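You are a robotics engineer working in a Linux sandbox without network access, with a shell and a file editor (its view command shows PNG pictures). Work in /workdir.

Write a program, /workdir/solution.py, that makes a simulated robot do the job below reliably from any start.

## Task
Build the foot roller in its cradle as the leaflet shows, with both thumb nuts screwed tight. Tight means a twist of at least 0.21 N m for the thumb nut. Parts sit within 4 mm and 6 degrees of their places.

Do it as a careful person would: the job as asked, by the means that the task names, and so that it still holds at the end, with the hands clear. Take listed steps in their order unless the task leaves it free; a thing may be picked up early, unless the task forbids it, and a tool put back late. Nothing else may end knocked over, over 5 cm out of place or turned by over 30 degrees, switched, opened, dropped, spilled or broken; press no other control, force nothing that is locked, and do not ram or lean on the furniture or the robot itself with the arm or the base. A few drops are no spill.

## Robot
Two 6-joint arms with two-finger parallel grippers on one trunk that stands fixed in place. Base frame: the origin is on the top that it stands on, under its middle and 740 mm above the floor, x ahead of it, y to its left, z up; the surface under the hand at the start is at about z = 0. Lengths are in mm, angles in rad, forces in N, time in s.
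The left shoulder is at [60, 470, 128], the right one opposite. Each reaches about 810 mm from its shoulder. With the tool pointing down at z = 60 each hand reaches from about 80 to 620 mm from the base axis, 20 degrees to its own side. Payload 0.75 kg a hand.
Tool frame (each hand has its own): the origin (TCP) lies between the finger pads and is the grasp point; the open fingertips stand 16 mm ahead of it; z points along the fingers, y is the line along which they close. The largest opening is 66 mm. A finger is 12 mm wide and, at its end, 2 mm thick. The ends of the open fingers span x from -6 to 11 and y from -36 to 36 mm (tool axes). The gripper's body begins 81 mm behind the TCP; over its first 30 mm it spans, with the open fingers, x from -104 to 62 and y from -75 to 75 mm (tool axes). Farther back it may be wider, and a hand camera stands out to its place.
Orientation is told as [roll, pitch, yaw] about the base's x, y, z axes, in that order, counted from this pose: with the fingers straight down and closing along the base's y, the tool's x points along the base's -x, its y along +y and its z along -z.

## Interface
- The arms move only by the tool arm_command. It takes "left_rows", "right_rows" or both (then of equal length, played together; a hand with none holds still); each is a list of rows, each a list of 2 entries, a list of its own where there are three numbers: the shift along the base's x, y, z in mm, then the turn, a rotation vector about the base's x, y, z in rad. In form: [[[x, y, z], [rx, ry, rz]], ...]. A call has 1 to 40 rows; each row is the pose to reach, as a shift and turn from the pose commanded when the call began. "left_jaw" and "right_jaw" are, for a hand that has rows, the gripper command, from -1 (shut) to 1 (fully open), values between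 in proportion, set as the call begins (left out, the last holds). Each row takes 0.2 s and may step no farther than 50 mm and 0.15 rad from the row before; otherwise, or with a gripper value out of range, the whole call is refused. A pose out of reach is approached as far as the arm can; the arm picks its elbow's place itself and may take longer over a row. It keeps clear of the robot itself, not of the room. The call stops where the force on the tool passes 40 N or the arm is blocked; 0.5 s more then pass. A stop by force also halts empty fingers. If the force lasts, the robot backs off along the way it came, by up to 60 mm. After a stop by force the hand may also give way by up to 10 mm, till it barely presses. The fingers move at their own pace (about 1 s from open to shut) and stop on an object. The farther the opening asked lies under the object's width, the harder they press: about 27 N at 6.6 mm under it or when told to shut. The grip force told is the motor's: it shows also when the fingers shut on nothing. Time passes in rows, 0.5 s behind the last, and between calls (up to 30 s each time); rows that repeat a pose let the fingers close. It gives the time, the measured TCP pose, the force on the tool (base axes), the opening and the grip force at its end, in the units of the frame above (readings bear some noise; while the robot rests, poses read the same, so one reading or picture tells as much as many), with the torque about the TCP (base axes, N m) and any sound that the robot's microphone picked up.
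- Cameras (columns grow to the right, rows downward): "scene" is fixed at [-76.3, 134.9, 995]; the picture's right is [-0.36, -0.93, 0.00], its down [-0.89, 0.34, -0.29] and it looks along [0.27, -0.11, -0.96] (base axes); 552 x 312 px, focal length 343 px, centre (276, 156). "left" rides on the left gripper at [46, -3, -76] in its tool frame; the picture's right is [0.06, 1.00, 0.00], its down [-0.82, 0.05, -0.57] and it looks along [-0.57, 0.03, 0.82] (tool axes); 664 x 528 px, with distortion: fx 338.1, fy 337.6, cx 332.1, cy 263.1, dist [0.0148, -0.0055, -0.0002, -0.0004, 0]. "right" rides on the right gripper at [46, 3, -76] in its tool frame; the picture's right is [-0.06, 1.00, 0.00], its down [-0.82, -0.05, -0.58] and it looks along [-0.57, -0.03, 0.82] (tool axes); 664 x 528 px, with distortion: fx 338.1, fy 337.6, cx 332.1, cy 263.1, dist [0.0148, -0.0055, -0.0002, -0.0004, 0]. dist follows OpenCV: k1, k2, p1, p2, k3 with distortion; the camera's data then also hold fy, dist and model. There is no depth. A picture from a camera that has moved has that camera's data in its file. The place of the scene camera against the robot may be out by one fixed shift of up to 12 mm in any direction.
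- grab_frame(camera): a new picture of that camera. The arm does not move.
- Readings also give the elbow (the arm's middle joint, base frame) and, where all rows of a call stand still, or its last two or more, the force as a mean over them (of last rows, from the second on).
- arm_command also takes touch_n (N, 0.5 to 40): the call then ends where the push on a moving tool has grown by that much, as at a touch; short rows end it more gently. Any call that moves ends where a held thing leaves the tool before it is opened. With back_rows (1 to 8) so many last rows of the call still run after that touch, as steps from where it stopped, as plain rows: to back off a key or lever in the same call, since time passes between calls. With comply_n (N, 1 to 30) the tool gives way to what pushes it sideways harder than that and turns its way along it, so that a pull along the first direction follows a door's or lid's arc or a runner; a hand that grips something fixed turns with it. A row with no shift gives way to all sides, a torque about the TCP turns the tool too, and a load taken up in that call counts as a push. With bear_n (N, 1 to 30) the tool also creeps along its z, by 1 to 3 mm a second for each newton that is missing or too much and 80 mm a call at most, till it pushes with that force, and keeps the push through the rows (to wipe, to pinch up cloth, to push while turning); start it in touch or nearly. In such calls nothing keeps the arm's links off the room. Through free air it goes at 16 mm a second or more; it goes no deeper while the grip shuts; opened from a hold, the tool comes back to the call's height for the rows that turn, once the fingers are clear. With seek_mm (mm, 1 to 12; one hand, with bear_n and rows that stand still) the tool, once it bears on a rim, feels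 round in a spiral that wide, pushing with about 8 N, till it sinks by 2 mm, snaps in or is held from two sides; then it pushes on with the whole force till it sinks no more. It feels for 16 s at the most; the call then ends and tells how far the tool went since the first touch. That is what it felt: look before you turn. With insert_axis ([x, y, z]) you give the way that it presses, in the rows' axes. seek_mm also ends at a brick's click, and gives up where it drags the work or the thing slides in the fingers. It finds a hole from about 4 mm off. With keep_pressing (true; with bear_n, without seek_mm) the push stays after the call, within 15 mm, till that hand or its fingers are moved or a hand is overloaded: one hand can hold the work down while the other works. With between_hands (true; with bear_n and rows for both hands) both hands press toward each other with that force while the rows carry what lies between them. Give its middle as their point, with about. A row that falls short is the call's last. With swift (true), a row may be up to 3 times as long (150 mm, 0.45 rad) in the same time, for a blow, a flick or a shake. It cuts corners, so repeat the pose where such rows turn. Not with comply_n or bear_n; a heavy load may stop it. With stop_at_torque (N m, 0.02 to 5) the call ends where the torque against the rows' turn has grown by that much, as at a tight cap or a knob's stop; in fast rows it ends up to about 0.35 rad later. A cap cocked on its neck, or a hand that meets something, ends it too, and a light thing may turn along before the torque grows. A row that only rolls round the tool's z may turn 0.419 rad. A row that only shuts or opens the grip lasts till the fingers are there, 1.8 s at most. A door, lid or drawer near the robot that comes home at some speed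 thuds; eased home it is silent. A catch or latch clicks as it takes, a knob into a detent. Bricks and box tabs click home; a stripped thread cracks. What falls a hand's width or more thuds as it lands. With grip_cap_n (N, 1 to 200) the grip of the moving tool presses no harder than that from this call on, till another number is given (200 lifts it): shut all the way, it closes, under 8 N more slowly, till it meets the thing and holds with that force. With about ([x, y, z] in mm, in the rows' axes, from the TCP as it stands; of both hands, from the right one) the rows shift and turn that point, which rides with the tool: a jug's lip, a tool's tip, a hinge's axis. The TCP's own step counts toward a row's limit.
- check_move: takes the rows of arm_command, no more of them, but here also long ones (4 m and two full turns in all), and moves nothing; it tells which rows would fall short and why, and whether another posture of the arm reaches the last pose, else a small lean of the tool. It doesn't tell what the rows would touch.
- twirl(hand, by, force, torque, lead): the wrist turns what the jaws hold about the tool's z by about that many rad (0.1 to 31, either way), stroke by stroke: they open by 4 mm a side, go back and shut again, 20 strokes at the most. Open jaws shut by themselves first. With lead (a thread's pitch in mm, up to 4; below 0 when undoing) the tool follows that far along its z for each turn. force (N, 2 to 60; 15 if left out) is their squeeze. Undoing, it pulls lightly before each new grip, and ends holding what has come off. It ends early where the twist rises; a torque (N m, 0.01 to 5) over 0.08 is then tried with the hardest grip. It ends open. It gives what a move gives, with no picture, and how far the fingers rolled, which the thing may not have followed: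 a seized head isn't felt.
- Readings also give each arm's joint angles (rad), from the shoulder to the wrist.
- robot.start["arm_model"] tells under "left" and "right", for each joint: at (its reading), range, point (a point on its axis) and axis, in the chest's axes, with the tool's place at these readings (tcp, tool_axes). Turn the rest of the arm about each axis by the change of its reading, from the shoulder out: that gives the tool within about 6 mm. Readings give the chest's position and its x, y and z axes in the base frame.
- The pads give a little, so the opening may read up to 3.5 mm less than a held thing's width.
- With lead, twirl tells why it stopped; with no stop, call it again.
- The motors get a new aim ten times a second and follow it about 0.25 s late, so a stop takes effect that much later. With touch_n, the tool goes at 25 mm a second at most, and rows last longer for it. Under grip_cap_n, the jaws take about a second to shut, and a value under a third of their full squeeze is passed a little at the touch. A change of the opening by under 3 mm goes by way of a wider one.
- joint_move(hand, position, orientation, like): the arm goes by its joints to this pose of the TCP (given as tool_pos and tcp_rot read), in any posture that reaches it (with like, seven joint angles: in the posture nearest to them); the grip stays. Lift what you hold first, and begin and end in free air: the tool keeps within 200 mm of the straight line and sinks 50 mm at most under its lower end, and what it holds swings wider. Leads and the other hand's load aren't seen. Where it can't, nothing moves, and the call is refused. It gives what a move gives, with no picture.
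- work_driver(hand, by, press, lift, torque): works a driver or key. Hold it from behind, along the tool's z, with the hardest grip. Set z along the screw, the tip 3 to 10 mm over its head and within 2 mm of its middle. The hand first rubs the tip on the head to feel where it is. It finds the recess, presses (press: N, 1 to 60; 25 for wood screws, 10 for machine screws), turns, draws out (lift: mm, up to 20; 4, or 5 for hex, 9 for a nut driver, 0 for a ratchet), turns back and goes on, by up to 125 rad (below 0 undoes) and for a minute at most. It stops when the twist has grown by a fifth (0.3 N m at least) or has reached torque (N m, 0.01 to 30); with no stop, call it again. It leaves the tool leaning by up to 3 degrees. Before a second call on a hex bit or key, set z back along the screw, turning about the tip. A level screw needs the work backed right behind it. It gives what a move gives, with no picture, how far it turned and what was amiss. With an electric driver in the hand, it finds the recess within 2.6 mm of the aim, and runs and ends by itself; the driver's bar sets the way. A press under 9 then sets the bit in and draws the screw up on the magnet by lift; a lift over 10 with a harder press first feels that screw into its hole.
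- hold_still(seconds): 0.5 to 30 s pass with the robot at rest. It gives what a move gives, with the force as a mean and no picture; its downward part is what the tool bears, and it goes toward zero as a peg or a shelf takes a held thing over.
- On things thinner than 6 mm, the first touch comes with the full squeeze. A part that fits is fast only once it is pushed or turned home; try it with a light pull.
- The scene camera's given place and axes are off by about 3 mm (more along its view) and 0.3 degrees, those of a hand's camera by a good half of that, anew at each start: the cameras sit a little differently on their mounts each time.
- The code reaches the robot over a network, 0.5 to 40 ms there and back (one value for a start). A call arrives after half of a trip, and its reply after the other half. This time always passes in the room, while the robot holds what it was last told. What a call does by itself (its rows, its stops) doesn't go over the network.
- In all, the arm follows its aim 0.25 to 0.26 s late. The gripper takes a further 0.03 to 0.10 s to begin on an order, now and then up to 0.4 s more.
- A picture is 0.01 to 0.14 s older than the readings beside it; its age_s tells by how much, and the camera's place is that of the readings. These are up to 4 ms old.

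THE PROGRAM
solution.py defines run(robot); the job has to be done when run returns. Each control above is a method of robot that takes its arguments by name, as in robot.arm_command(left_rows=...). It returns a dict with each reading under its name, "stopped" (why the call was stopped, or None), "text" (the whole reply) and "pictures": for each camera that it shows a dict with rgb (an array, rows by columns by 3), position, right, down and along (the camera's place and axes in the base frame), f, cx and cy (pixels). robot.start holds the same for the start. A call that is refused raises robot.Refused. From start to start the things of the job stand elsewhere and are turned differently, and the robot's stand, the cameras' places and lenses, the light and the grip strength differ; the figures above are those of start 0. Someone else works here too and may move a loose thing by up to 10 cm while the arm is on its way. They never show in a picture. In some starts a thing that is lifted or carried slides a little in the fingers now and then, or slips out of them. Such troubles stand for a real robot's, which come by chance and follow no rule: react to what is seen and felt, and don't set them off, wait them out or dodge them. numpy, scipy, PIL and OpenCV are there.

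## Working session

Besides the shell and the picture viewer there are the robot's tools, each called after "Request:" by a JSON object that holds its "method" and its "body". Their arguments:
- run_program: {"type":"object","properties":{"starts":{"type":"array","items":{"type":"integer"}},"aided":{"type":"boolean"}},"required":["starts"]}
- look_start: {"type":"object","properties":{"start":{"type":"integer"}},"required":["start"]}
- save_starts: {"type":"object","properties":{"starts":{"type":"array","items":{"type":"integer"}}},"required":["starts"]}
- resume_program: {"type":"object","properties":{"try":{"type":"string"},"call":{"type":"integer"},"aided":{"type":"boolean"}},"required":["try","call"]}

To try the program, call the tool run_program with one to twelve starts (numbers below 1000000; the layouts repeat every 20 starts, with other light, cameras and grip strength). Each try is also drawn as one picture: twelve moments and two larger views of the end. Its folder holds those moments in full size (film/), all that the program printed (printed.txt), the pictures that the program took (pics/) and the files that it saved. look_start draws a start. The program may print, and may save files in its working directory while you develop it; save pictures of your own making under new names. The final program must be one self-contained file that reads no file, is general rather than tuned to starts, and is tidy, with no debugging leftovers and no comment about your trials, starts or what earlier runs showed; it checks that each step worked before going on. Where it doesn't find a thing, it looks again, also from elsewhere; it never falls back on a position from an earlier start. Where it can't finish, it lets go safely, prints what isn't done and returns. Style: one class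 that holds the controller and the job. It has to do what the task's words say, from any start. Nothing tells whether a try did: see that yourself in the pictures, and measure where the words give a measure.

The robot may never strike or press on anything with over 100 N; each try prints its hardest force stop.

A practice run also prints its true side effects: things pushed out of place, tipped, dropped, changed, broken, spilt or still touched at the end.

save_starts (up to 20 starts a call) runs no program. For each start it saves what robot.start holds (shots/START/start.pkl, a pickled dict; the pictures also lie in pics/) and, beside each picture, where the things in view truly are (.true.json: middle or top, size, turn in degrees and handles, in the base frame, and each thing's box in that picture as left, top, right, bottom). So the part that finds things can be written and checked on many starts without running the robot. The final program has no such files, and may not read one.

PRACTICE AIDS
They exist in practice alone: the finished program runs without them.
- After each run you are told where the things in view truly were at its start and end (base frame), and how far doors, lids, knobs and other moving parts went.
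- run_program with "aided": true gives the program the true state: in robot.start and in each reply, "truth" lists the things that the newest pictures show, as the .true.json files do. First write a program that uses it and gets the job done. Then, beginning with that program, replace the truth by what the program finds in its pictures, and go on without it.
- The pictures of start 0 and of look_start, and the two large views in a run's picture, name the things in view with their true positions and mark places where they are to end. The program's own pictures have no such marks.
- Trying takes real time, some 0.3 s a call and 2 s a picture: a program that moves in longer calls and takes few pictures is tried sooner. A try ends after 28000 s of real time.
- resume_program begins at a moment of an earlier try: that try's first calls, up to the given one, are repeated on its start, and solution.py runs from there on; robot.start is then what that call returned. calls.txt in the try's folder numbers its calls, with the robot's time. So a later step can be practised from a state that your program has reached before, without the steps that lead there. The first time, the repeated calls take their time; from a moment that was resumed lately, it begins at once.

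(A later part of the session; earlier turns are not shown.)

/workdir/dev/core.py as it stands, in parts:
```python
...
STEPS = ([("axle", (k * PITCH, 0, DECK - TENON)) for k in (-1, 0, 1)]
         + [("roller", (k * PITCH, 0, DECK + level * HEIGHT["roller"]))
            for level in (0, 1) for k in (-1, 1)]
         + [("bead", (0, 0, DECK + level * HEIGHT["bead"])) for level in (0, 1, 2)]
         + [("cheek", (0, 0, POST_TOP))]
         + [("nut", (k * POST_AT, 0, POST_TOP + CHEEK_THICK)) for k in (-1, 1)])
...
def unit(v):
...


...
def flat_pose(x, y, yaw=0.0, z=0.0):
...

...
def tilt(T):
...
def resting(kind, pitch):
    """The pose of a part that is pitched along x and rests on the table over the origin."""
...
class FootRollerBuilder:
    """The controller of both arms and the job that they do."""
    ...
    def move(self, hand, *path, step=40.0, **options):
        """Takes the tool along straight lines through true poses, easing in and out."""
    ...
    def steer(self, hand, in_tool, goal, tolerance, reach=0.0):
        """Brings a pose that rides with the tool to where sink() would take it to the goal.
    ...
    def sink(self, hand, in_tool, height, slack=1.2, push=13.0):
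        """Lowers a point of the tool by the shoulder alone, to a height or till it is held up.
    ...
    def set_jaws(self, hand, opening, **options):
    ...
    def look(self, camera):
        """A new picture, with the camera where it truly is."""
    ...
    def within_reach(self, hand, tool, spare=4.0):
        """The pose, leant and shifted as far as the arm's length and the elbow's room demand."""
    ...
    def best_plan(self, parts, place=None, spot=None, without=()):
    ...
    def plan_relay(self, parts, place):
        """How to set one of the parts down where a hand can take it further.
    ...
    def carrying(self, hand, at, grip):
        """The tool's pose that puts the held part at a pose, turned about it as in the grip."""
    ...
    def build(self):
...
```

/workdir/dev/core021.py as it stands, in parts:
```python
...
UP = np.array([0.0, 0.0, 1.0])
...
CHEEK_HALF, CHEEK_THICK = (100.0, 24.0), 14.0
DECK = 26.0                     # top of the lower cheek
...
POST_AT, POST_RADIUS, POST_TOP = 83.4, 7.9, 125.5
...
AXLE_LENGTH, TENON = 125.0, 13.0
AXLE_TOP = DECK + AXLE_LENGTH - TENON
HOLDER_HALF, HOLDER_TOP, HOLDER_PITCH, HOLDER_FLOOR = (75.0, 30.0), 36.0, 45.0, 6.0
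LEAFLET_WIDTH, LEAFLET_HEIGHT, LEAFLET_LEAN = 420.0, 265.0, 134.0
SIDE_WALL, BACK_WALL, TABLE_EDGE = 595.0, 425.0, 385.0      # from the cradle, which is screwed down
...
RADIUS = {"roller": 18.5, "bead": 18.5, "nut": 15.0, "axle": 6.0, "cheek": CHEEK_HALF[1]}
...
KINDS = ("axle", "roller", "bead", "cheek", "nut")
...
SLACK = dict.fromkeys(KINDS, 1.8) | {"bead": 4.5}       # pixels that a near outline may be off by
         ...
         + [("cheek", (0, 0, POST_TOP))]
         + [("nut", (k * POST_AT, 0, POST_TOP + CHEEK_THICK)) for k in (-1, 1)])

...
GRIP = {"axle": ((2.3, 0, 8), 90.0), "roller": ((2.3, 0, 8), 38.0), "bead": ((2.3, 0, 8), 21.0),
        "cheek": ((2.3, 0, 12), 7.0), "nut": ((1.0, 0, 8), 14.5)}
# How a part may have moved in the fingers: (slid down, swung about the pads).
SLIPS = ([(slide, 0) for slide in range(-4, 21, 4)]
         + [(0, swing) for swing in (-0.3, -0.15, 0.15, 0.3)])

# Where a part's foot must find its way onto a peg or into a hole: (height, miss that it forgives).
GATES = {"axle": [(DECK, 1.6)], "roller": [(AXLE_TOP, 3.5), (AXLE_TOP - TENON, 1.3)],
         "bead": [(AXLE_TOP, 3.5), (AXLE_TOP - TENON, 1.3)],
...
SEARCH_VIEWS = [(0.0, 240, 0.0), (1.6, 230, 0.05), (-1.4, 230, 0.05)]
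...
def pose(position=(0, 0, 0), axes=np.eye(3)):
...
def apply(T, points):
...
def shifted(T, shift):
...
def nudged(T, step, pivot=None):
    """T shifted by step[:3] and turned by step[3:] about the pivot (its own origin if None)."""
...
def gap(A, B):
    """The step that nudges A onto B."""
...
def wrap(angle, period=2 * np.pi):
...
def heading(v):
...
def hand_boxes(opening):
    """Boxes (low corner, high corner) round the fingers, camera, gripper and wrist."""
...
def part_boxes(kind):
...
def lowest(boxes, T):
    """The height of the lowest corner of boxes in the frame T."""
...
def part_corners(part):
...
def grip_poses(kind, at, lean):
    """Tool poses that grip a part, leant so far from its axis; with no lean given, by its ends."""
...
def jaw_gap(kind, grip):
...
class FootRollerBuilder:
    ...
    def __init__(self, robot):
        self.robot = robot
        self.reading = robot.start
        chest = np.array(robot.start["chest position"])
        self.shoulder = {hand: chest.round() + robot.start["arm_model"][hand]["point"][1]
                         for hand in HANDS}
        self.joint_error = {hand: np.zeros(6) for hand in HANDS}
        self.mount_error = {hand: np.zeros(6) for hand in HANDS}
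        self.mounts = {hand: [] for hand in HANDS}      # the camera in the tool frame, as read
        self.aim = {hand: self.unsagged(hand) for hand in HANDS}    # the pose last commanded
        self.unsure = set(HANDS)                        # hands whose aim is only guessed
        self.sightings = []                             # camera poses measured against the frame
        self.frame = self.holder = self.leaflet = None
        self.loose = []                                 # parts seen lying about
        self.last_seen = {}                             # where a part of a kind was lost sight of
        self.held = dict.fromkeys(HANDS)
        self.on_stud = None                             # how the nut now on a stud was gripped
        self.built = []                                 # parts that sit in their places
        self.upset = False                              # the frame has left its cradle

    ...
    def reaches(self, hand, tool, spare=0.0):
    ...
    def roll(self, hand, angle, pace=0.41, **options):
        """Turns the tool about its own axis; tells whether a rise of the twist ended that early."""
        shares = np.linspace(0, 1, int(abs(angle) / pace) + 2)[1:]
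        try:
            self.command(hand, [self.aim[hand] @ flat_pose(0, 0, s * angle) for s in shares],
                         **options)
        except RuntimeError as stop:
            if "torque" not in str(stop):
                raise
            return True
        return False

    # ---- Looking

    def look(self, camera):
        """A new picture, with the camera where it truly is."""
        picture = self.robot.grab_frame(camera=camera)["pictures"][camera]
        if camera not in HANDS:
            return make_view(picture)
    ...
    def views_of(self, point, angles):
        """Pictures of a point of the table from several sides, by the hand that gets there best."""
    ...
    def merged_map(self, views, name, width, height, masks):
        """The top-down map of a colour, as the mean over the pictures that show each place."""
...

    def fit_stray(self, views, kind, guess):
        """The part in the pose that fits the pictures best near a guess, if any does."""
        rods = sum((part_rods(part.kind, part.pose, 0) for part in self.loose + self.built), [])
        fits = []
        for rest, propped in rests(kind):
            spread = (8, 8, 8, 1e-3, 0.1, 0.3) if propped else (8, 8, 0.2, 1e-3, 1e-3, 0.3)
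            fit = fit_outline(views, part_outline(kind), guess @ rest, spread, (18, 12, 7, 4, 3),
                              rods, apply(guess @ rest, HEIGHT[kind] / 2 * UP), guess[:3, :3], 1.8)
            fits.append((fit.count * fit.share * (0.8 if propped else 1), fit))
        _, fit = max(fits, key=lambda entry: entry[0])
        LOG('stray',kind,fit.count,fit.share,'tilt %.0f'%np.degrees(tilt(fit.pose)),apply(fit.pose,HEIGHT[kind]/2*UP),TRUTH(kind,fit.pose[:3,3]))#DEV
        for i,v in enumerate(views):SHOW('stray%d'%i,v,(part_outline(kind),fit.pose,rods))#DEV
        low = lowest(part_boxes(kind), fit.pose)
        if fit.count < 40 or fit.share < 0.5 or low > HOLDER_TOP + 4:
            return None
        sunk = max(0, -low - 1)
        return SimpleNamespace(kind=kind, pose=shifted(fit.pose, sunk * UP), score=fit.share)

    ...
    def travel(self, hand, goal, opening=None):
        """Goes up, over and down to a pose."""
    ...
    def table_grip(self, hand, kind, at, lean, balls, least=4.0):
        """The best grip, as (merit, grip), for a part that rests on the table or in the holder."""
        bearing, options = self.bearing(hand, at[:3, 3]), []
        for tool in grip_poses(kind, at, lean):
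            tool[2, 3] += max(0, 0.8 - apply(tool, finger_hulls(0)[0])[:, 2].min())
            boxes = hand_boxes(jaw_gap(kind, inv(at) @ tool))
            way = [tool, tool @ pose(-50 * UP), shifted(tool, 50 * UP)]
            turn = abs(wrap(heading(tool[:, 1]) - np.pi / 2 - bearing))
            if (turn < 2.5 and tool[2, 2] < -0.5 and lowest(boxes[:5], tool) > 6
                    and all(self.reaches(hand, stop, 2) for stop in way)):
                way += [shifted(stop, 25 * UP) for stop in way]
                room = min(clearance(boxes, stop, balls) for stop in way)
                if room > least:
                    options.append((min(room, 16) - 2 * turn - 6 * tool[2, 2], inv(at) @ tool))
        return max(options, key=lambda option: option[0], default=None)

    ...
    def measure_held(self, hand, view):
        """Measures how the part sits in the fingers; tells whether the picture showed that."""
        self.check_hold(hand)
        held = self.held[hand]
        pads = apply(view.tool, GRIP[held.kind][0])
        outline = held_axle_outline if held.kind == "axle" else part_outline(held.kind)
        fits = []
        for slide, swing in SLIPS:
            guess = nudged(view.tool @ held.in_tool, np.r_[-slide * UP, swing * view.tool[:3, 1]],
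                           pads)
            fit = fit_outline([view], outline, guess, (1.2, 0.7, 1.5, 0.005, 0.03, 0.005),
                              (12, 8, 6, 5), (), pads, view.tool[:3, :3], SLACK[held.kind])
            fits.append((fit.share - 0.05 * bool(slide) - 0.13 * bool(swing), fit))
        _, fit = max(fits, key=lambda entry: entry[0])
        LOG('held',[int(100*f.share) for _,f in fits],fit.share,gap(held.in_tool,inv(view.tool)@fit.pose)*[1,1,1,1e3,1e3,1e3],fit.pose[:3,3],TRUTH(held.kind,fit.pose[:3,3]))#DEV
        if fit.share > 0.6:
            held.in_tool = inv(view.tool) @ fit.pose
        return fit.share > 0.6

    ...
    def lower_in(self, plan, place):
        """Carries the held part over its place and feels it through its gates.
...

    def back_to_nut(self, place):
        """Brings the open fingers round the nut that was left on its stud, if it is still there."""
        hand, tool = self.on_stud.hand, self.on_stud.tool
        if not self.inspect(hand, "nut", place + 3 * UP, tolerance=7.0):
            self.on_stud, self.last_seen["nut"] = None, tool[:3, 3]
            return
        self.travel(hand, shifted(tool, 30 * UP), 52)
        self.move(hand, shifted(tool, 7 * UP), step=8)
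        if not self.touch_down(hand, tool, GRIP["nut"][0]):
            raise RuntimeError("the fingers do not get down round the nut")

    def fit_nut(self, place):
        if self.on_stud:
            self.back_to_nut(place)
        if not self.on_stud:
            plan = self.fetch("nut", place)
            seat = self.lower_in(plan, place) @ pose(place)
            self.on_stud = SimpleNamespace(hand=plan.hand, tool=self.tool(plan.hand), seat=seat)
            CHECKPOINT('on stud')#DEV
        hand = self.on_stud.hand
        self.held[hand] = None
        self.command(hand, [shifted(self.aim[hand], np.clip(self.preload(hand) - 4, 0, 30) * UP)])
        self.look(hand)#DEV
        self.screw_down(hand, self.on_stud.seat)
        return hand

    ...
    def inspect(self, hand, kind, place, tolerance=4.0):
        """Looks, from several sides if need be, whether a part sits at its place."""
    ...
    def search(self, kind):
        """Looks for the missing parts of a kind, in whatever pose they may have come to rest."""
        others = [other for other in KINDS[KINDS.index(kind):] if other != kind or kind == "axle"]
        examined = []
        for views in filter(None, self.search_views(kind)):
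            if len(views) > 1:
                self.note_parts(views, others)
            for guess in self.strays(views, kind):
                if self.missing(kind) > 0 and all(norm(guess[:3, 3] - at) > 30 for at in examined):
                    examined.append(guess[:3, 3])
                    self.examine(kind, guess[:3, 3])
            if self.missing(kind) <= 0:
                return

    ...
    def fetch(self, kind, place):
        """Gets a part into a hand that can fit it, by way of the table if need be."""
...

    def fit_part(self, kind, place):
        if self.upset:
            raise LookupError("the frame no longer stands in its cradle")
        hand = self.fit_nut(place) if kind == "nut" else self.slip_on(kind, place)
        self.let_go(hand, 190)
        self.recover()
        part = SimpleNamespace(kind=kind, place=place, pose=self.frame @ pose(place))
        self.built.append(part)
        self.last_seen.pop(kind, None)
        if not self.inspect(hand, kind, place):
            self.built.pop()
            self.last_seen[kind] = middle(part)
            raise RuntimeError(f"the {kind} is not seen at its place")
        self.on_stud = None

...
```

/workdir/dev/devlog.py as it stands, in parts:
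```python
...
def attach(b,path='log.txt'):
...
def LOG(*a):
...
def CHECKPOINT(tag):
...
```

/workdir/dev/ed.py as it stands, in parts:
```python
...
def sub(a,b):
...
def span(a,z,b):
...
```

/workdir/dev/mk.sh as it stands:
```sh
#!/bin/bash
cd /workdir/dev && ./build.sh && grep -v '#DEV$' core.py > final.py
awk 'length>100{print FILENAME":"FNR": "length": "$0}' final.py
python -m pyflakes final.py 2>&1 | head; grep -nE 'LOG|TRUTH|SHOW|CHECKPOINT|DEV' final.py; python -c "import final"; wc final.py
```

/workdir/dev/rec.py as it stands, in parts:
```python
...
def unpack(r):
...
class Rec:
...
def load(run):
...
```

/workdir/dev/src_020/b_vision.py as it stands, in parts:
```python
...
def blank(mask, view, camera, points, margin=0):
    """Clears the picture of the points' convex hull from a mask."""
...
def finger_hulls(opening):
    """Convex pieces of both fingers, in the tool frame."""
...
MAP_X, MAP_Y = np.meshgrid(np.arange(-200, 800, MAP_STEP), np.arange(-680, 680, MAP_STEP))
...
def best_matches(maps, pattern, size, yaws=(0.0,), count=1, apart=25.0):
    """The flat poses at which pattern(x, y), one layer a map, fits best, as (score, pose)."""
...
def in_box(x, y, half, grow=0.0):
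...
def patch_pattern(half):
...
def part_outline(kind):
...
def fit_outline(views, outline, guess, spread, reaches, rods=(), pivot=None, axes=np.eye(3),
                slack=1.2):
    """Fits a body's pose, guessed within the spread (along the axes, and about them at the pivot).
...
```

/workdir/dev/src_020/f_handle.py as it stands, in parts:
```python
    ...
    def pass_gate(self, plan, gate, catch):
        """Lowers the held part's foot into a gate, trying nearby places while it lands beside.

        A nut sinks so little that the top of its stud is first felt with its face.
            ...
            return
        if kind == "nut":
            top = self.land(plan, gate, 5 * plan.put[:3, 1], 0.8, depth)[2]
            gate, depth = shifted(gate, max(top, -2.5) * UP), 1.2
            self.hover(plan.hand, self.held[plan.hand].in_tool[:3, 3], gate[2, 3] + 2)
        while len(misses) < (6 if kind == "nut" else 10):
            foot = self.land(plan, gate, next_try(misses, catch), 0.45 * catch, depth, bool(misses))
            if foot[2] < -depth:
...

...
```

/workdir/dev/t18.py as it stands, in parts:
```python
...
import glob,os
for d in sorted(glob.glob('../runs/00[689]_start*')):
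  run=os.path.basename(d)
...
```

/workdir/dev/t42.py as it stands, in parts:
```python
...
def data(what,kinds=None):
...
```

```bash
cd /workdir/dev; cat res.py drop.py; cat > u3.py <<'E'
from t42 import *
class B(FootRollerBuilder):
    def __init__(s):s.held={};s.loose=[];s.last_seen={}
    def check_hold(s,h):pass
b=B();L=[];core.LOG=lambda *a:L.append(a)
ALL=list(core.SLIPS)
for kind in sys.argv[1:]:
  D=list(data('held',[kind]))[::2]
  ref=[]
  core.SLIPS=ALL[:7]
  for d,v in D:
    b.held['h']=h=SimpleNamespace(kind=kind,in_tool=d['prior']);b.measure_held('h',v);ref.append(h.in_tool)
  for sw in (-.3,-.15,.15,.3):
   for S in (ALL[:7],ALL):
    core.SLIPS=S;E=[]
    for (d,v),r in zip(D,ref):
      b.held['h']=h=SimpleNamespace(kind=kind,in_tool=nudged(r,np.r_[0,0,0,0,sw,0],np.array(GRIP[kind][0])));ok=b.measure_held('h',v)
      g=gap(r,h.in_tool);E.append([g[0],g[2],g[4]*100,L[-1][2]*100])
    E=np.array(E);print(kind,sw,len(S),len(E),'median',np.median(E,0),'mean abs',abs(E).mean(0),flush=True)
E
for k in roller bead axle cheek; do OMP_NUM_THREADS=1 python u3.py $k > /tmp/u3_$k.txt 2>&1 & done; wait; cat /tmp/u3_*.txt
```

```text
import glob,pickle
from core import *
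from rec import *
import devlog
def resume(robot,run,call):
    log=load(run)
    class R: start=unpack(log[0][2])
    b=FootRollerBuilder(R)
    n0=max(n for n in (int(p.split('_')[-1][:-4]) for p in glob.glob(f'/workdir/runs/{run}/state_*.pkl')) if n<=call)
    b.__dict__.update(pickle.load(open(f'/workdir/runs/{run}/state_{n0}.pkl','rb')))
    for name,k,r in log[n0+1:call+1]:
        for h in HANDS:
            if h+'_rows' in k:
                b.reading=r;b.aim[h]=b.unsagged(h) if r['stopped'] else nudged(b.aim[h],np.ravel(k[h+'_rows'][-1]))
    b.reading=[r for _,_,r in log[:call+1] if 'left_tool_pos' in r][-1]
    b.robot=Rec(robot);devlog.attach(b)
    return b
from core import *
from rec import *
import devlog
from devlog import LOG
class Dropper(Rec):
    armed=False
    def arm_command(s,**k):
        call=Rec.__getattr__(s,'arm_command')
        hand='left' if 'left_rows' in k else 'right'
        rows=k[hand+'_rows'];held=s.b.held[hand]
        if not(s.armed and held and held.plan.spot is None and norm(rows[-1][0][:2])>60):return call(**k)
        s.armed=False
        far=[i for i in range(3,len(rows)-2) if norm(np.subtract(rows[i][0],rows[-1][0])[:2])>60] or [2]
        n=int(s.rng.choice(far))
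        call(**{hand+'_rows':rows[:n]})
        a=rows[n-1]
        rest=[[np.subtract(r[0],a[0]).tolist(),Rotation.from_matrix(rot(r[1])@rot(a[1]).T).as_rotvec().tolist()] for r in rows[n:n+2]]
        call(**{hand+'_rows':rest,hand+'_jaw':min(1,(s.b.opening(hand)+12)/33-1)})
        r=call(**{hand+'_rows':[[[0,0,0],[0,0,0]]]*3,hand+'_jaw':-1})
        LOG('DROPPED',held.kind,r[hand+'_tool_pos'])
        return dict(r,stopped='the held thing left the tool')
def run(robot,kinds=('nut','axle','bead','roller')):
    R=Dropper(robot);b=R.b=FootRollerBuilder(R);devlog.attach(b)
    R.rng=np.random.default_rng(int(abs(robot.start['left_ft_force'][0])*100+robot.start['left_tool_pos'][0]*10))
    b.screw_down=lambda *a:None
    insp=b.inspect;b.inspect=lambda h,k,p,**o:k=='nut' or insp(h,k,p,**o)
    b.persist(b.take_stock);devlog.CHECKPOINT('stock')
    b.persist(b.make_room)
    ax=R.rng.integers(3)
    for i in (0,1,2,3,4,7,8,11,12):
        kind,place=STEPS[i];place=np.array(place,float)
        if kind in('roller','bead') and not(any(p.kind=='axle' and p.place[0]==place[0] for p in b.built) and (i!=8 or any(p.kind=='bead' for p in b.built))):continue
        R.armed=kind in kinds and i in(ax,4,8,11)
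        try:b.persist(b.fit_part,kind,place);devlog.CHECKPOINT(kind)
        except RuntimeError as e:
            LOG('FAILED',kind,e);print('FAILED',kind,e);b.persist(b.recover);b.last_seen={}
_run=run
def run(robot):
    import traceback
    try:_run(robot)
    except Exception as e:
        LOG('CRASH',traceback.format_exc());print('CRASH',repr(e))
axle -0.3 7 17 median [ -6.1  13.4 -11.3  70.5] mean abs [ 8.2 12.  13.7 67.3]
axle -0.3 11 17 median [-0.   0.   0.  94.1] mean abs [ 0.1  0.2  0.1 93.7]
axle -0.15 7 17 median [-0.2 -1.3 -0.9 93.5] mean abs [ 0.2  1.4  1.1 91.2]
axle -0.15 11 17 median [-0.1 -1.1 -0.8 93.5] mean abs [ 0.2  1.3  1.  91.8]
axle 0.15 7 17 median [ 4.5  0.8  6.  71.4] mean abs [ 5.5  1.7  6.3 73.3]
axle 0.15 11 17 median [-0.   0.2  0.1 92.9] mean abs [ 0.1  0.5  0.4 92.4]
axle 0.3 7 17 median [26.1 -3.8 30.  40.3] mean abs [24.9  4.9 28.7 42. ]
axle 0.3 11 17 median [-0.  0.  0. 92.] mean abs [ 0.   0.2  0.1 93.3]
bead -0.3 7 26 median [ -4.1   1.  -13.3  83.3] mean abs [ 4.1  2.5 16.8 81.8]
bead -0.3 11 26 median [-1.1  0.2 -3.2 89.4] mean abs [ 2.1  1.4  6.4 88.7]
bead -0.15 7 26 median [-1.1  0.5 -2.7 90.1] mean abs [ 1.3  0.8  2.8 89.1]
bead -0.15 11 26 median [-1.1  0.5 -2.7 90.1] mean abs [ 1.3  0.8  2.8 89.1]
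bead 0.15 7 26 median [ 0.4 -0.1  1.3 92.1] mean abs [ 0.7  0.4  1.8 91. ]
bead 0.15 11 26 median [ 0.4 -0.1  1.3 92.1] mean abs [ 0.7  0.4  1.8 91. ]
bead 0.3 7 26 median [ 1.8 -0.3  4.3 86.2] mean abs [ 2.   0.8  7.8 85.5]
bead 0.3 11 26 median [ 0.7 -0.   2.8 88.8] mean abs [ 1.1  0.5  3.2 89.9]
cheek -0.3 7 8 median [ -1.8  -0.  -30.   32.6] mean abs [ 1.7  0.2 26.3 40.7]
cheek -0.3 11 8 median [-0.   0.  -0.1 98.1] mean abs [ 0.   0.   0.1 98. ]
cheek -0.15 7 8 median [-0.   0.  -0.1 98.1] mean abs [ 0.   0.   0.1 98.2]
cheek -0.15 11 8 median [-0.   0.  -0.1 98.1] mean abs [ 0.   0.   0.1 98.2]
cheek 0.15 7 8 median [ 0.  -0.   0.  98.1] mean abs [ 0.   0.   0.  98.2]
cheek 0.15 11 8 median [ 0.  -0.   0.  98.1] mean abs [ 0.   0.   0.  98.2]
cheek 0.3 7 8 median [ 1.7 -0.5 30.  18.4] mean abs [ 2.   0.6 30.  20.3]
cheek 0.3 11 8 median [-0.   0.  -0.  98.2] mean abs [ 0.   0.   0.  98.3]
roller -0.3 7 25 median [-11.2  -0.6 -30.   45.8] mean abs [10.6  1.4 27.3 47.5]
roller -0.3 11 25 median [-0.1 -0.1 -0.4 93.8] mean abs [ 0.1  0.1  0.5 94.1]
roller -0.15 7 25 median [-0.1 -0.1 -0.4 93.1] mean abs [ 0.1  0.1  0.5 93.9]
roller -0.15 11 25 median [-0.1 -0.1 -0.4 93.1] mean abs [ 0.1  0.1  0.5 93.9]
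roller 0.15 7 25 median [ 0.1  0.1  0.5 93.1] mean abs [ 0.2  0.2  0.7 92.1]
roller 0.15 11 25 median [ 0.1  0.1  0.5 93.8] mean abs [ 0.1  0.2  0.6 93.5]
roller 0.3 7 25 median [11.1 -2.  30.  43. ] mean abs [10.3  2.1 27.3 46.6]
roller 0.3 11 25 median [ 0.   0.1  0.1 94.1] mean abs [ 0.1  0.1  0.2 94.1]
```

```bash
cd /workdir/dev; cp -r src src_021; cat > e10.py <<'E'
from ed import *
sub('''AXLE_TOP = DECK + AXLE_LENGTH - TENON
''','''AXLE_TOP = DECK + AXLE_LENGTH - TENON
ROOF = POST_TOP + CHEEK_THICK   # top of the upper cheek
''')
sub('(k * POST_AT, 0, POST_TOP + CHEEK_THICK)) for k','(k * POST_AT, 0, ROOF)) for k')
span('''        """Measures how the part sits in the fingers;''','''        _, fit = max(fits''','''        """Measures how the part sits in the fingers; tells whether the picture showed that.

        A nut's outline looks alike however it has swung, so it is taken to sit as it was gripped.
        """
        self.check_hold(hand)
        held = self.held[hand]
        pads = apply(view.tool, GRIP[held.kind][0])
        outline = held_axle_outline if held.kind == "axle" else part_outline(held.kind)
        slips, turn = (SLIDES, 0.005) if held.kind == "nut" else (SLIDES + SWINGS, 0.03)
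        fits = []
        for slide, swing in slips:
            guess = nudged(view.tool @ held.in_tool, np.r_[-slide * UP, swing * view.tool[:3, 1]],
                           pads)
            fit = fit_outline([view], outline, guess, (1.2, 0.7, 1.5, 0.005, turn, 0.005),
                              (12, 8, 6, 5), (), pads, view.tool[:3, :3], SLACK[held.kind])
            fits.append((fit.share - 0.05 * bool(slide) - 0.13 * bool(swing), fit))
''')
span('SLIPS = (','\n# Where a part\'s foot must','''SLIDES = [(slide, 0) for slide in range(-4, 21, 4)]
SWINGS = [(0, swing) for swing in (-0.3, -0.15, 0.15, 0.3)]
''')
span('''        """The best grip, as (merit, grip), for a part that rests''','''                    and all(self.reaches(hand, stop, 2)''','''        """The best grip, as (merit, grip), for a part on the table, holder or upper cheek."""
        bearing, options = self.bearing(hand, at[:3, 3]), []
        ground = ROOF if lowest(part_boxes(kind), at) > POST_TOP else 0.0
        balls = balls[balls[:, 2] + balls[:, 3] > ground + 2]
        for tool in grip_poses(kind, at, lean):
            tool[2, 3] += max(0, ground + 0.8 - apply(tool, finger_hulls(0)[0])[:, 2].min())
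            boxes = hand_boxes(jaw_gap(kind, inv(at) @ tool))
            way = [tool, tool @ pose(-50 * UP), shifted(tool, 50 * UP)]
            turn = abs(wrap(heading(tool[:, 1]) - np.pi / 2 - bearing))
            if (turn < 2.5 and tool[2, 2] < -0.5 and lowest(boxes[:5], tool) > ground + 6
''')
sub('''        low = lowest(part_boxes(kind), fit.pose)
''','''        low = lowest(part_boxes(kind), fit.pose) - guess[2, 3]
''')
sub('''    def fit_stray(self, views, kind, guess):''','''    def nut_on_cheek(self, views):
        """The loose nut that these pictures show on the upper cheek, if they show one."""
        masks = [view.free.copy() for view in views]
        for view, mask in zip(views, masks):
            for part in self.built:
                if part.kind == "nut":
                    blank(mask, view, view.camera, part_corners(part))
        seen = self.merged_map(views, "nut", 0.24, ROOF + RADIUS["nut"], masks)
        x, y, _ = apply(inv(self.frame), np.dstack([MAP_X, MAP_Y, 0 * MAP_X])).transpose(2, 0, 1)
        half = (RADIUS["nut"] - 2,) * 2
        (score, guess), = best_matches([np.maximum(seen + 0.5, 0) * in_box(x, y, CHEEK_HALF, 8)],
                                       patch_pattern(half), 40)
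        LOG('on cheek',score,guess[:2,3])#DEV
        return self.fit_stray(views, "nut", shifted(guess, ROOF * UP)) if score > 0.12 else None

    def fit_stray(self, views, kind, guess):''')
sub('''        others = [other for other in KINDS[KINDS.index(kind):]''','''        if kind == "nut":
            views = self.views_of(apply(self.frame, ROOF * UP), SEARCH_VIEWS)
            if views and (part := self.nut_on_cheek(views)):
                self.loose.append(part)
                return
        others = [other for other in KINDS[KINDS.index(kind):]''')
span('''    def back_to_nut(self, place):''','''        self.travel(hand, shifted(tool, 30 * UP), 52)''','''    def back_to_nut(self, place):
        """Brings the open fingers round the nut if it was left on its stud; tells if it was."""
        hand, tool = self.on_stud.hand, self.on_stud.tool
        if self.held[hand] or not self.inspect(hand, "nut", place + 3 * UP, tolerance=7.0):
            self.check_frame()
            self.last_seen.setdefault("nut", tool[:3, 3])
            self.on_stud = None
            return False
''')
span('''
    def fit_nut(self, place):''','''            CHECKPOINT('on stud')''','''        return True

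    def fit_nut(self, place):
        if not (self.on_stud and self.back_to_nut(place)):
            plan, seat = self.fetch("nut", place), self.frame @ pose(place)
            self.on_stud = SimpleNamespace(hand=plan.hand, seat=seat,
                                           tool=shifted(seat @ plan.put, 6 * UP))
            self.on_stud.seat = self.lower_in(plan, place) @ pose(place)
''')
span('''    def fit_part(self, kind, place):''','''        hand = self.fit_nut(place) if''','''    def check_frame(self):
        if self.upset:
            raise LookupError("the frame no longer stands upright in its cradle")

    def fit_part(self, kind, place):
        self.check_frame()
''')
sub("# how the nut now on a stud was gripped","# how a nut was last taken to its stud")
E
python e10.py && ./mk.sh; sed -n 96,158p src/b_vision.py; grep -n "CHECKPOINT cheek\|CHECKPOINT nut" ../runs/020_*/log.txt | awk '{print $1,$3,$4}' | tr '\n' ';' | sed 's/..\/runs\///g;s/log.txt:[0-9]*://g'
```

```text
python3.13: No module named pyflakes
 1961 11505 93741 final.py


def top_down(view, image, height):
    points = np.dstack([MAP_X, MAP_Y, np.full(MAP_X.shape, height)])
    return sample(image, project(view, view.camera, points))


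def best_matches(maps, pattern, size, yaws=(0.0,), count=1, apart=25.0):
    """The flat poses at which pattern(x, y), one layer a map, fits best, as (score, pose)."""
    span = np.arange(-round(size / MAP_STEP), round(size / MAP_STEP) + 1) * MAP_STEP
    x, y = np.meshgrid(span, span)
    best, best_yaw = np.full(MAP_X.shape, -9, np.float32), np.zeros(MAP_X.shape)
    for yaw in yaws:
        layers = np.float32(pattern(x * np.cos(yaw) + y * np.sin(yaw),
                                    y * np.cos(yaw) - x * np.sin(yaw)))
        score = sum(cv2.filter2D(m, -1, layer, borderType=cv2.BORDER_CONSTANT)
                    for m, layer in zip(maps, layers)) / abs(layers).sum()
        best_yaw[score > best] = yaw
        best = np.maximum(best, score)
    found = []
    for _ in range(count):
        at = np.unravel_index(best.argmax(), best.shape)
        found.append((float(best[at]), flat_pose(MAP_X[at], MAP_Y[at], best_yaw[at])))
        best[np.hypot(MAP_X - MAP_X[at], MAP_Y - MAP_Y[at]) < apart] = -9
    return found


def in_box(x, y, half, grow=0.0):
    return 1.0 * ((abs(x) < half[0] + grow) & (abs(y) < half[1] + grow))


def slab_pattern(half):
    return lambda x, y: [2 * in_box(x, y, half) - in_box(x, y, half, 16)]


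def patch_pattern(half):
    def pattern(x, y):
        inside, around = in_box(x, y, half), in_box(x, y, half, 18) - in_box(x, y, half, 6)
        return [inside / inside.sum() - around / around.sum()]
    return pattern


def frame_pattern(x, y):
    cheek, cradle = in_box(x, y, CHEEK_HALF), in_box(x, y, CRADLE_HALF)
    return [2 * cheek - cradle, 1.5 * cradle - 1.5 * cheek - 0.5 * in_box(x, y, CRADLE_HALF, 16)]


def disc_pattern(kind):
    def pattern(x, y):
        r = np.hypot(x, y)
        middle = 1.0 if kind == "nut" else -2.0
        return [np.select([r < 5.5, r < 8, r < RADIUS[kind] - 2, r < RADIUS[kind] + 2, r < 27],
                          [middle, max(middle, 0), 1, 0, -0.5])]
    return pattern


def leaflet_pattern(x, y):
    """The sheet's foot: paper behind the line x = 0, none in front of it or beside it."""
    return [2 * in_box(x - 20, y, (20, LEAFLET_WIDTH / 2))
            - in_box(x, y, (40, LEAFLET_WIDTH / 2 + 30))]


# ---- Outlines: arrays of edge points, each (place, tangent, outward direction, colour inside)
020_start56/[375 CHECKPOINT cheek;020_start56/[464 CHECKPOINT nut;020_start56/[586 CHECKPOINT nut;020_start63/[346 CHECKPOINT cheek;020_start63/[449 CHECKPOINT nut;020_start63/[552 CHECKPOINT nut;020_start64/[358 CHECKPOINT cheek;020_start64/[450 CHECKPOINT nut;020_start64/[561 CHECKPOINT nut;020_start66/[346 CHECKPOINT cheek;020_start66/[455 CHECKPOINT nut;020_start66/[555 CHECKPOINT nut;020_start67/[370 CHECKPOINT cheek;020_start67/[460 CHECKPOINT nut;020_start67/[582 CHECKPOINT nut;020_start68/[425 CHECKPOINT cheek;020_start68/[551 CHECKPOINT nut;020_start68/[671 CHECKPOINT nut;020_start69/[316 CHECKPOINT cheek;020_start69/[416 CHECKPOINT nut;020_start69/[536 CHECKPOINT nut;020_start70/[370 CHECKPOINT cheek;020_start70/[471 CHECKPOINT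 nut;020_start70/[610 CHECKPOINT nut;020_start71/[348 CHECKPOINT cheek;020_start71/[451 CHECKPOINT nut;020_start71/[561 CHECKPOINT nut;020_start72/[384 CHECKPOINT cheek;020_start72/[566 CHECKPOINT nut;020_start72/[693 CHECKPOINT nut;020_start75/[388 CHECKPOINT cheek;020_start75/[477 CHECKPOINT nut;020_start75/[587 CHECKPOINT nut;020_start76/[423 CHECKPOINT cheek;020_start76/[519 CHECKPOINT nut;020_start76/[639 CHECKPOINT nut;
```

```bash
cd /workdir/dev; cat > drop2.py <<'E'
"""dev: the whole job, with each nut lost once over the cheek"""
import sys,traceback; sys.path.insert(0,'/workdir/dev')
from core import *
from rec import *
import devlog
from devlog import LOG
class B(FootRollerBuilder):
    lost=()
    def pass_gate(s,plan,gate,catch):
        hand=plan.hand
        if plan.part.kind!='nut' or len(s.built) in s.lost:return super().pass_gate(plan,gate,catch)
        s.lost+=(len(s.built),);mode=s.rng.choice(['high','high','near','false'])
        a=s.rng.uniform(0,6.28);d=np.array([np.cos(a),np.sin(a),0]);inward=unit((s.frame[:3,3]-gate[:3,3])*(1,1,0))
        if mode=='false':
            LOG('FALSE HIT',5*d);g=shifted(gate,5*d);held=s.held[hand]
            s.move(hand,s.carrying(hand,shifted(g,7*UP),plan.put),step=8);s.steer(hand,held.in_tool,g,.5)
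            s.sink(hand,held.in_tool[:3,3],gate[2,3]-4.4,2.4);return
        off=inward*s.rng.uniform(10,70)+5*d+s.rng.uniform(14,40)*UP if mode=='high' else s.rng.uniform(0,4)*d+7*UP
        s.move(hand,s.carrying(hand,shifted(gate,off),plan.put),step=14)
        s.set_jaws(hand,44);s.move(hand,s.within_reach(hand,shifted(s.tool(hand),22*UP)),step=14);s.set_jaws(hand,0);LOG('DROPPED',mode,off)
        raise RuntimeError('the held thing left the tool')
def run(robot):
    b=B(Rec(robot));devlog.attach(b)
    b.rng=np.random.default_rng(int(abs(robot.start['left_ft_force'][0])*100+robot.start['left_tool_pos'][0]*10))
    try:b.build()
    except Exception as e:
        LOG('CRASH',traceback.format_exc());print('CRASH',repr(e))
E
cat > u4.py <<'E'
# smoke test of the new pieces on a logged state
import glob,pickle
from core import *
from rec import *
import devlog
np.set_printoptions(suppress=True,precision=2,linewidth=220,legacy='1.25')
for run,n0 in (('020_start56',375),('020_start63',346),('020_start64',358)):
    log=load(run)
    class R: start=unpack(log[0][2])
    b=FootRollerBuilder(R);b.__dict__.update(pickle.load(open(f'/workdir/runs/{run}/state_{n0}.pkl','rb')))
    b.reading=[r for _,_,r in log[:n0+1] if 'left_tool_pos' in r][-1]
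    name,k,r=[e for e in log[:n0+1] if e[0]=='grab_frame'][-1]
    R.grab_frame=lambda camera:unpack(r)
    devlog.attach(b,None);devlog.S['show']=False
    print(b.frame[:2,3],b.nut_on_cheek([b.look(k['camera'])]))
    for x in (-60,0,60):
      for pitch,yaw in ((0,0),(.45,0),(.45,1.5),(np.pi/2,0),(np.pi/2,1.57),(np.pi,0)):
        part=SimpleNamespace(kind='nut',pose=b.frame@flat_pose(x,0,yaw,ROOF)@resting('nut',pitch),score=1);b.loose.append(part)
        place=np.array(STEPS[11][1]);p=b.best_plan([part],place) or b.plan_relay([part],place);b.loose.pop()
        print(x,round(pitch,1),yaw,p and (p.hand,p.spot is not None and (p.spot[:2,3],round(tilt(p.spot),1))),end=' | ',flush=True)
      print()
E
time python u4.py; grep -h -B1 "seated? nut" ../runs/020_*/log.txt | grep "check frame" | awk '{printf "%s ",$6}'
```

```text
[0 527] on cheek 0.18 [ 343. -119.]
[0 527] stray nut 3 0.50 tilt 90 [ 341.58 -120.12  154.5 ] None
[331.94 -24.34] None
-60 0 0 ('right', False) | -60 0.5 0 ('right', (array([200.,   0.]), 0.0)) | -60 0.5 1.5 ('right', (array([200.,   0.]), 0.0)) | -60 1.6 0 ('left', (array([200.,   0.]), 0.0)) | -60 1.6 1.57 ('right', (array([207.42, -37.42]), 1.6)) | -60 3.1 0 ('right', (array([192.58,  82.58]), 1.6)) | 
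0 0 0 ('right', (array([200.,   0.]), 0.0)) | 0 0.5 0 ('left', (array([200.,   0.]), 0.0)) | 0 0.5 1.5 ('right', (array([200.,   0.]), 0.0)) | 0 1.6 0 ('left', (array([200.,   0.]), 0.0)) | 0 1.6 1.57 ('right', (array([200.,   0.]), 0.0)) | 0 3.1 0 ('right', (array([192.58,  82.58]), 1.6)) | 
60 0 0 ('left', (array([200.,   0.]), 0.0)) | 60 0.5 0 ('left', (array([200.,   0.]), 0.0)) | 60 0.5 1.5 ('left', (array([200.,   0.]), 0.0)) | 60 1.6 0 ('left', (array([200.,   0.]), 0.0)) | 60 1.6 1.57 ('left', (array([132.58,  -7.42]), 1.6)) | 60 3.1 0 ('right', (array([192.58,  82.58]), 1.6)) | 
[0 472] on cheek 0.37 [157.  25.]
[0 472] stray nut 22 0.45 tilt 102 [150.1   29.54 158.28] None
[175.57 -70.75] None
-60 0 0 ('right', False) | -60 0.5 0 ('right', (array([290.,   0.]), 0.0)) | -60 0.5 1.5 ('right', (array([290.,   0.]), 0.0)) | -60 1.6 0 ('left', (array([290.,   0.]), 0.0)) | -60 1.6 1.57 ('right', (array([ 290. , -130.5]), 1.6)) | -60 3.1 0 ('right', (array([ 290. , -190.5]), 1.6)) | 
0 0 0 ('right', False) | 0 0.5 0 ('left', (array([290.,   0.]), 0.0)) | 0 0.5 1.5 ('right', (array([290.,   0.]), 0.0)) | 0 1.6 0 ('left', (array([290.,   0.]), 0.0)) | 0 1.6 1.57 ('right', (array([ 290. , -130.5]), 1.6)) | 0 3.1 0 ('right', (array([ 290. , -190.5]), 1.6)) | 
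60 0 0 ('right', False) | 60 0.5 0 ('left', (array([290.,   0.]), 0.0)) | 60 0.5 1.5 ('right', (array([290.,   0.]), 0.0)) | 60 1.6 0 ('left', (array([290.,   0.]), 0.0)) | 60 1.6 1.57 ('right', (array([ 290. , -130.5]), 1.6)) | 60 3.1 0 ('right', (array([ 290. , -190.5]), 1.6)) | 
[0 480] on cheek 0.19 [292. -62.]
[0 480] stray nut 6 0.60 tilt 90 [289.75 -47.86 154.49] None
[278.03  31.96] None
-60 0 0 ('right', False) | -60 0.5 0 ('left', (array([140.,   0.]), 0.0)) | -60 0.5 1.5 ('right', (array([140.,   0.]), 0.0)) | -60 1.6 0 ('left', (array([140.,  30.]), 0.0)) | -60 1.6 1.57 ('right', (array([140. , -70.5]), 1.6)) | -60 3.1 0 ('right', (array([ 129.5, -150. ]), 1.6)) | 
0 0 0 ('left', (array([140.,   0.]), 0.0)) | 0 0.5 0 ('left', (array([140.,   0.]), 0.0)) | 0 0.5 1.5 ('left', (array([140.,   0.]), 0.0)) | 0 1.6 0 ('left', (array([140.,  30.]), 0.0)) | 0 1.6 1.57 ('left', (array([140.,  30.]), 0.0)) | 0 3.1 0 ('right', (array([ 129.5, -150. ]), 1.6)) | 
60 0 0 ('left', (array([140.,   0.]), 0.0)) | 60 0.5 0 ('left', (array([140.,   0.]), 0.0)) | 60 0.5 1.5 ('left', (array([140.,   0.]), 0.0)) | 60 1.6 0 ('left', (array([140.,  30.]), 0.0)) | 60 1.6 1.57 ('left', (array([140. , -70.5]), 1.6)) | 60 3.1 0 ('right', (array([ 129.5, -150. ]), 1.6)) | 
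0.87 0.83 0.69 0.81 0.55 0.74 0.79 0.64 0.71 0.76 0.64 0.65 0.58 0.69 0.74 0.67 0.55 0.74 0.60 0.58 0.73 0.69 0.74 0.71 
real	4m44.689s
user	4m43.447s
sys	0m0.242s
```

```bash
cd /workdir; cp dev/core.py dev/core022.py; cp dev/drop2.py solution.py
```

```text
(no output)
```

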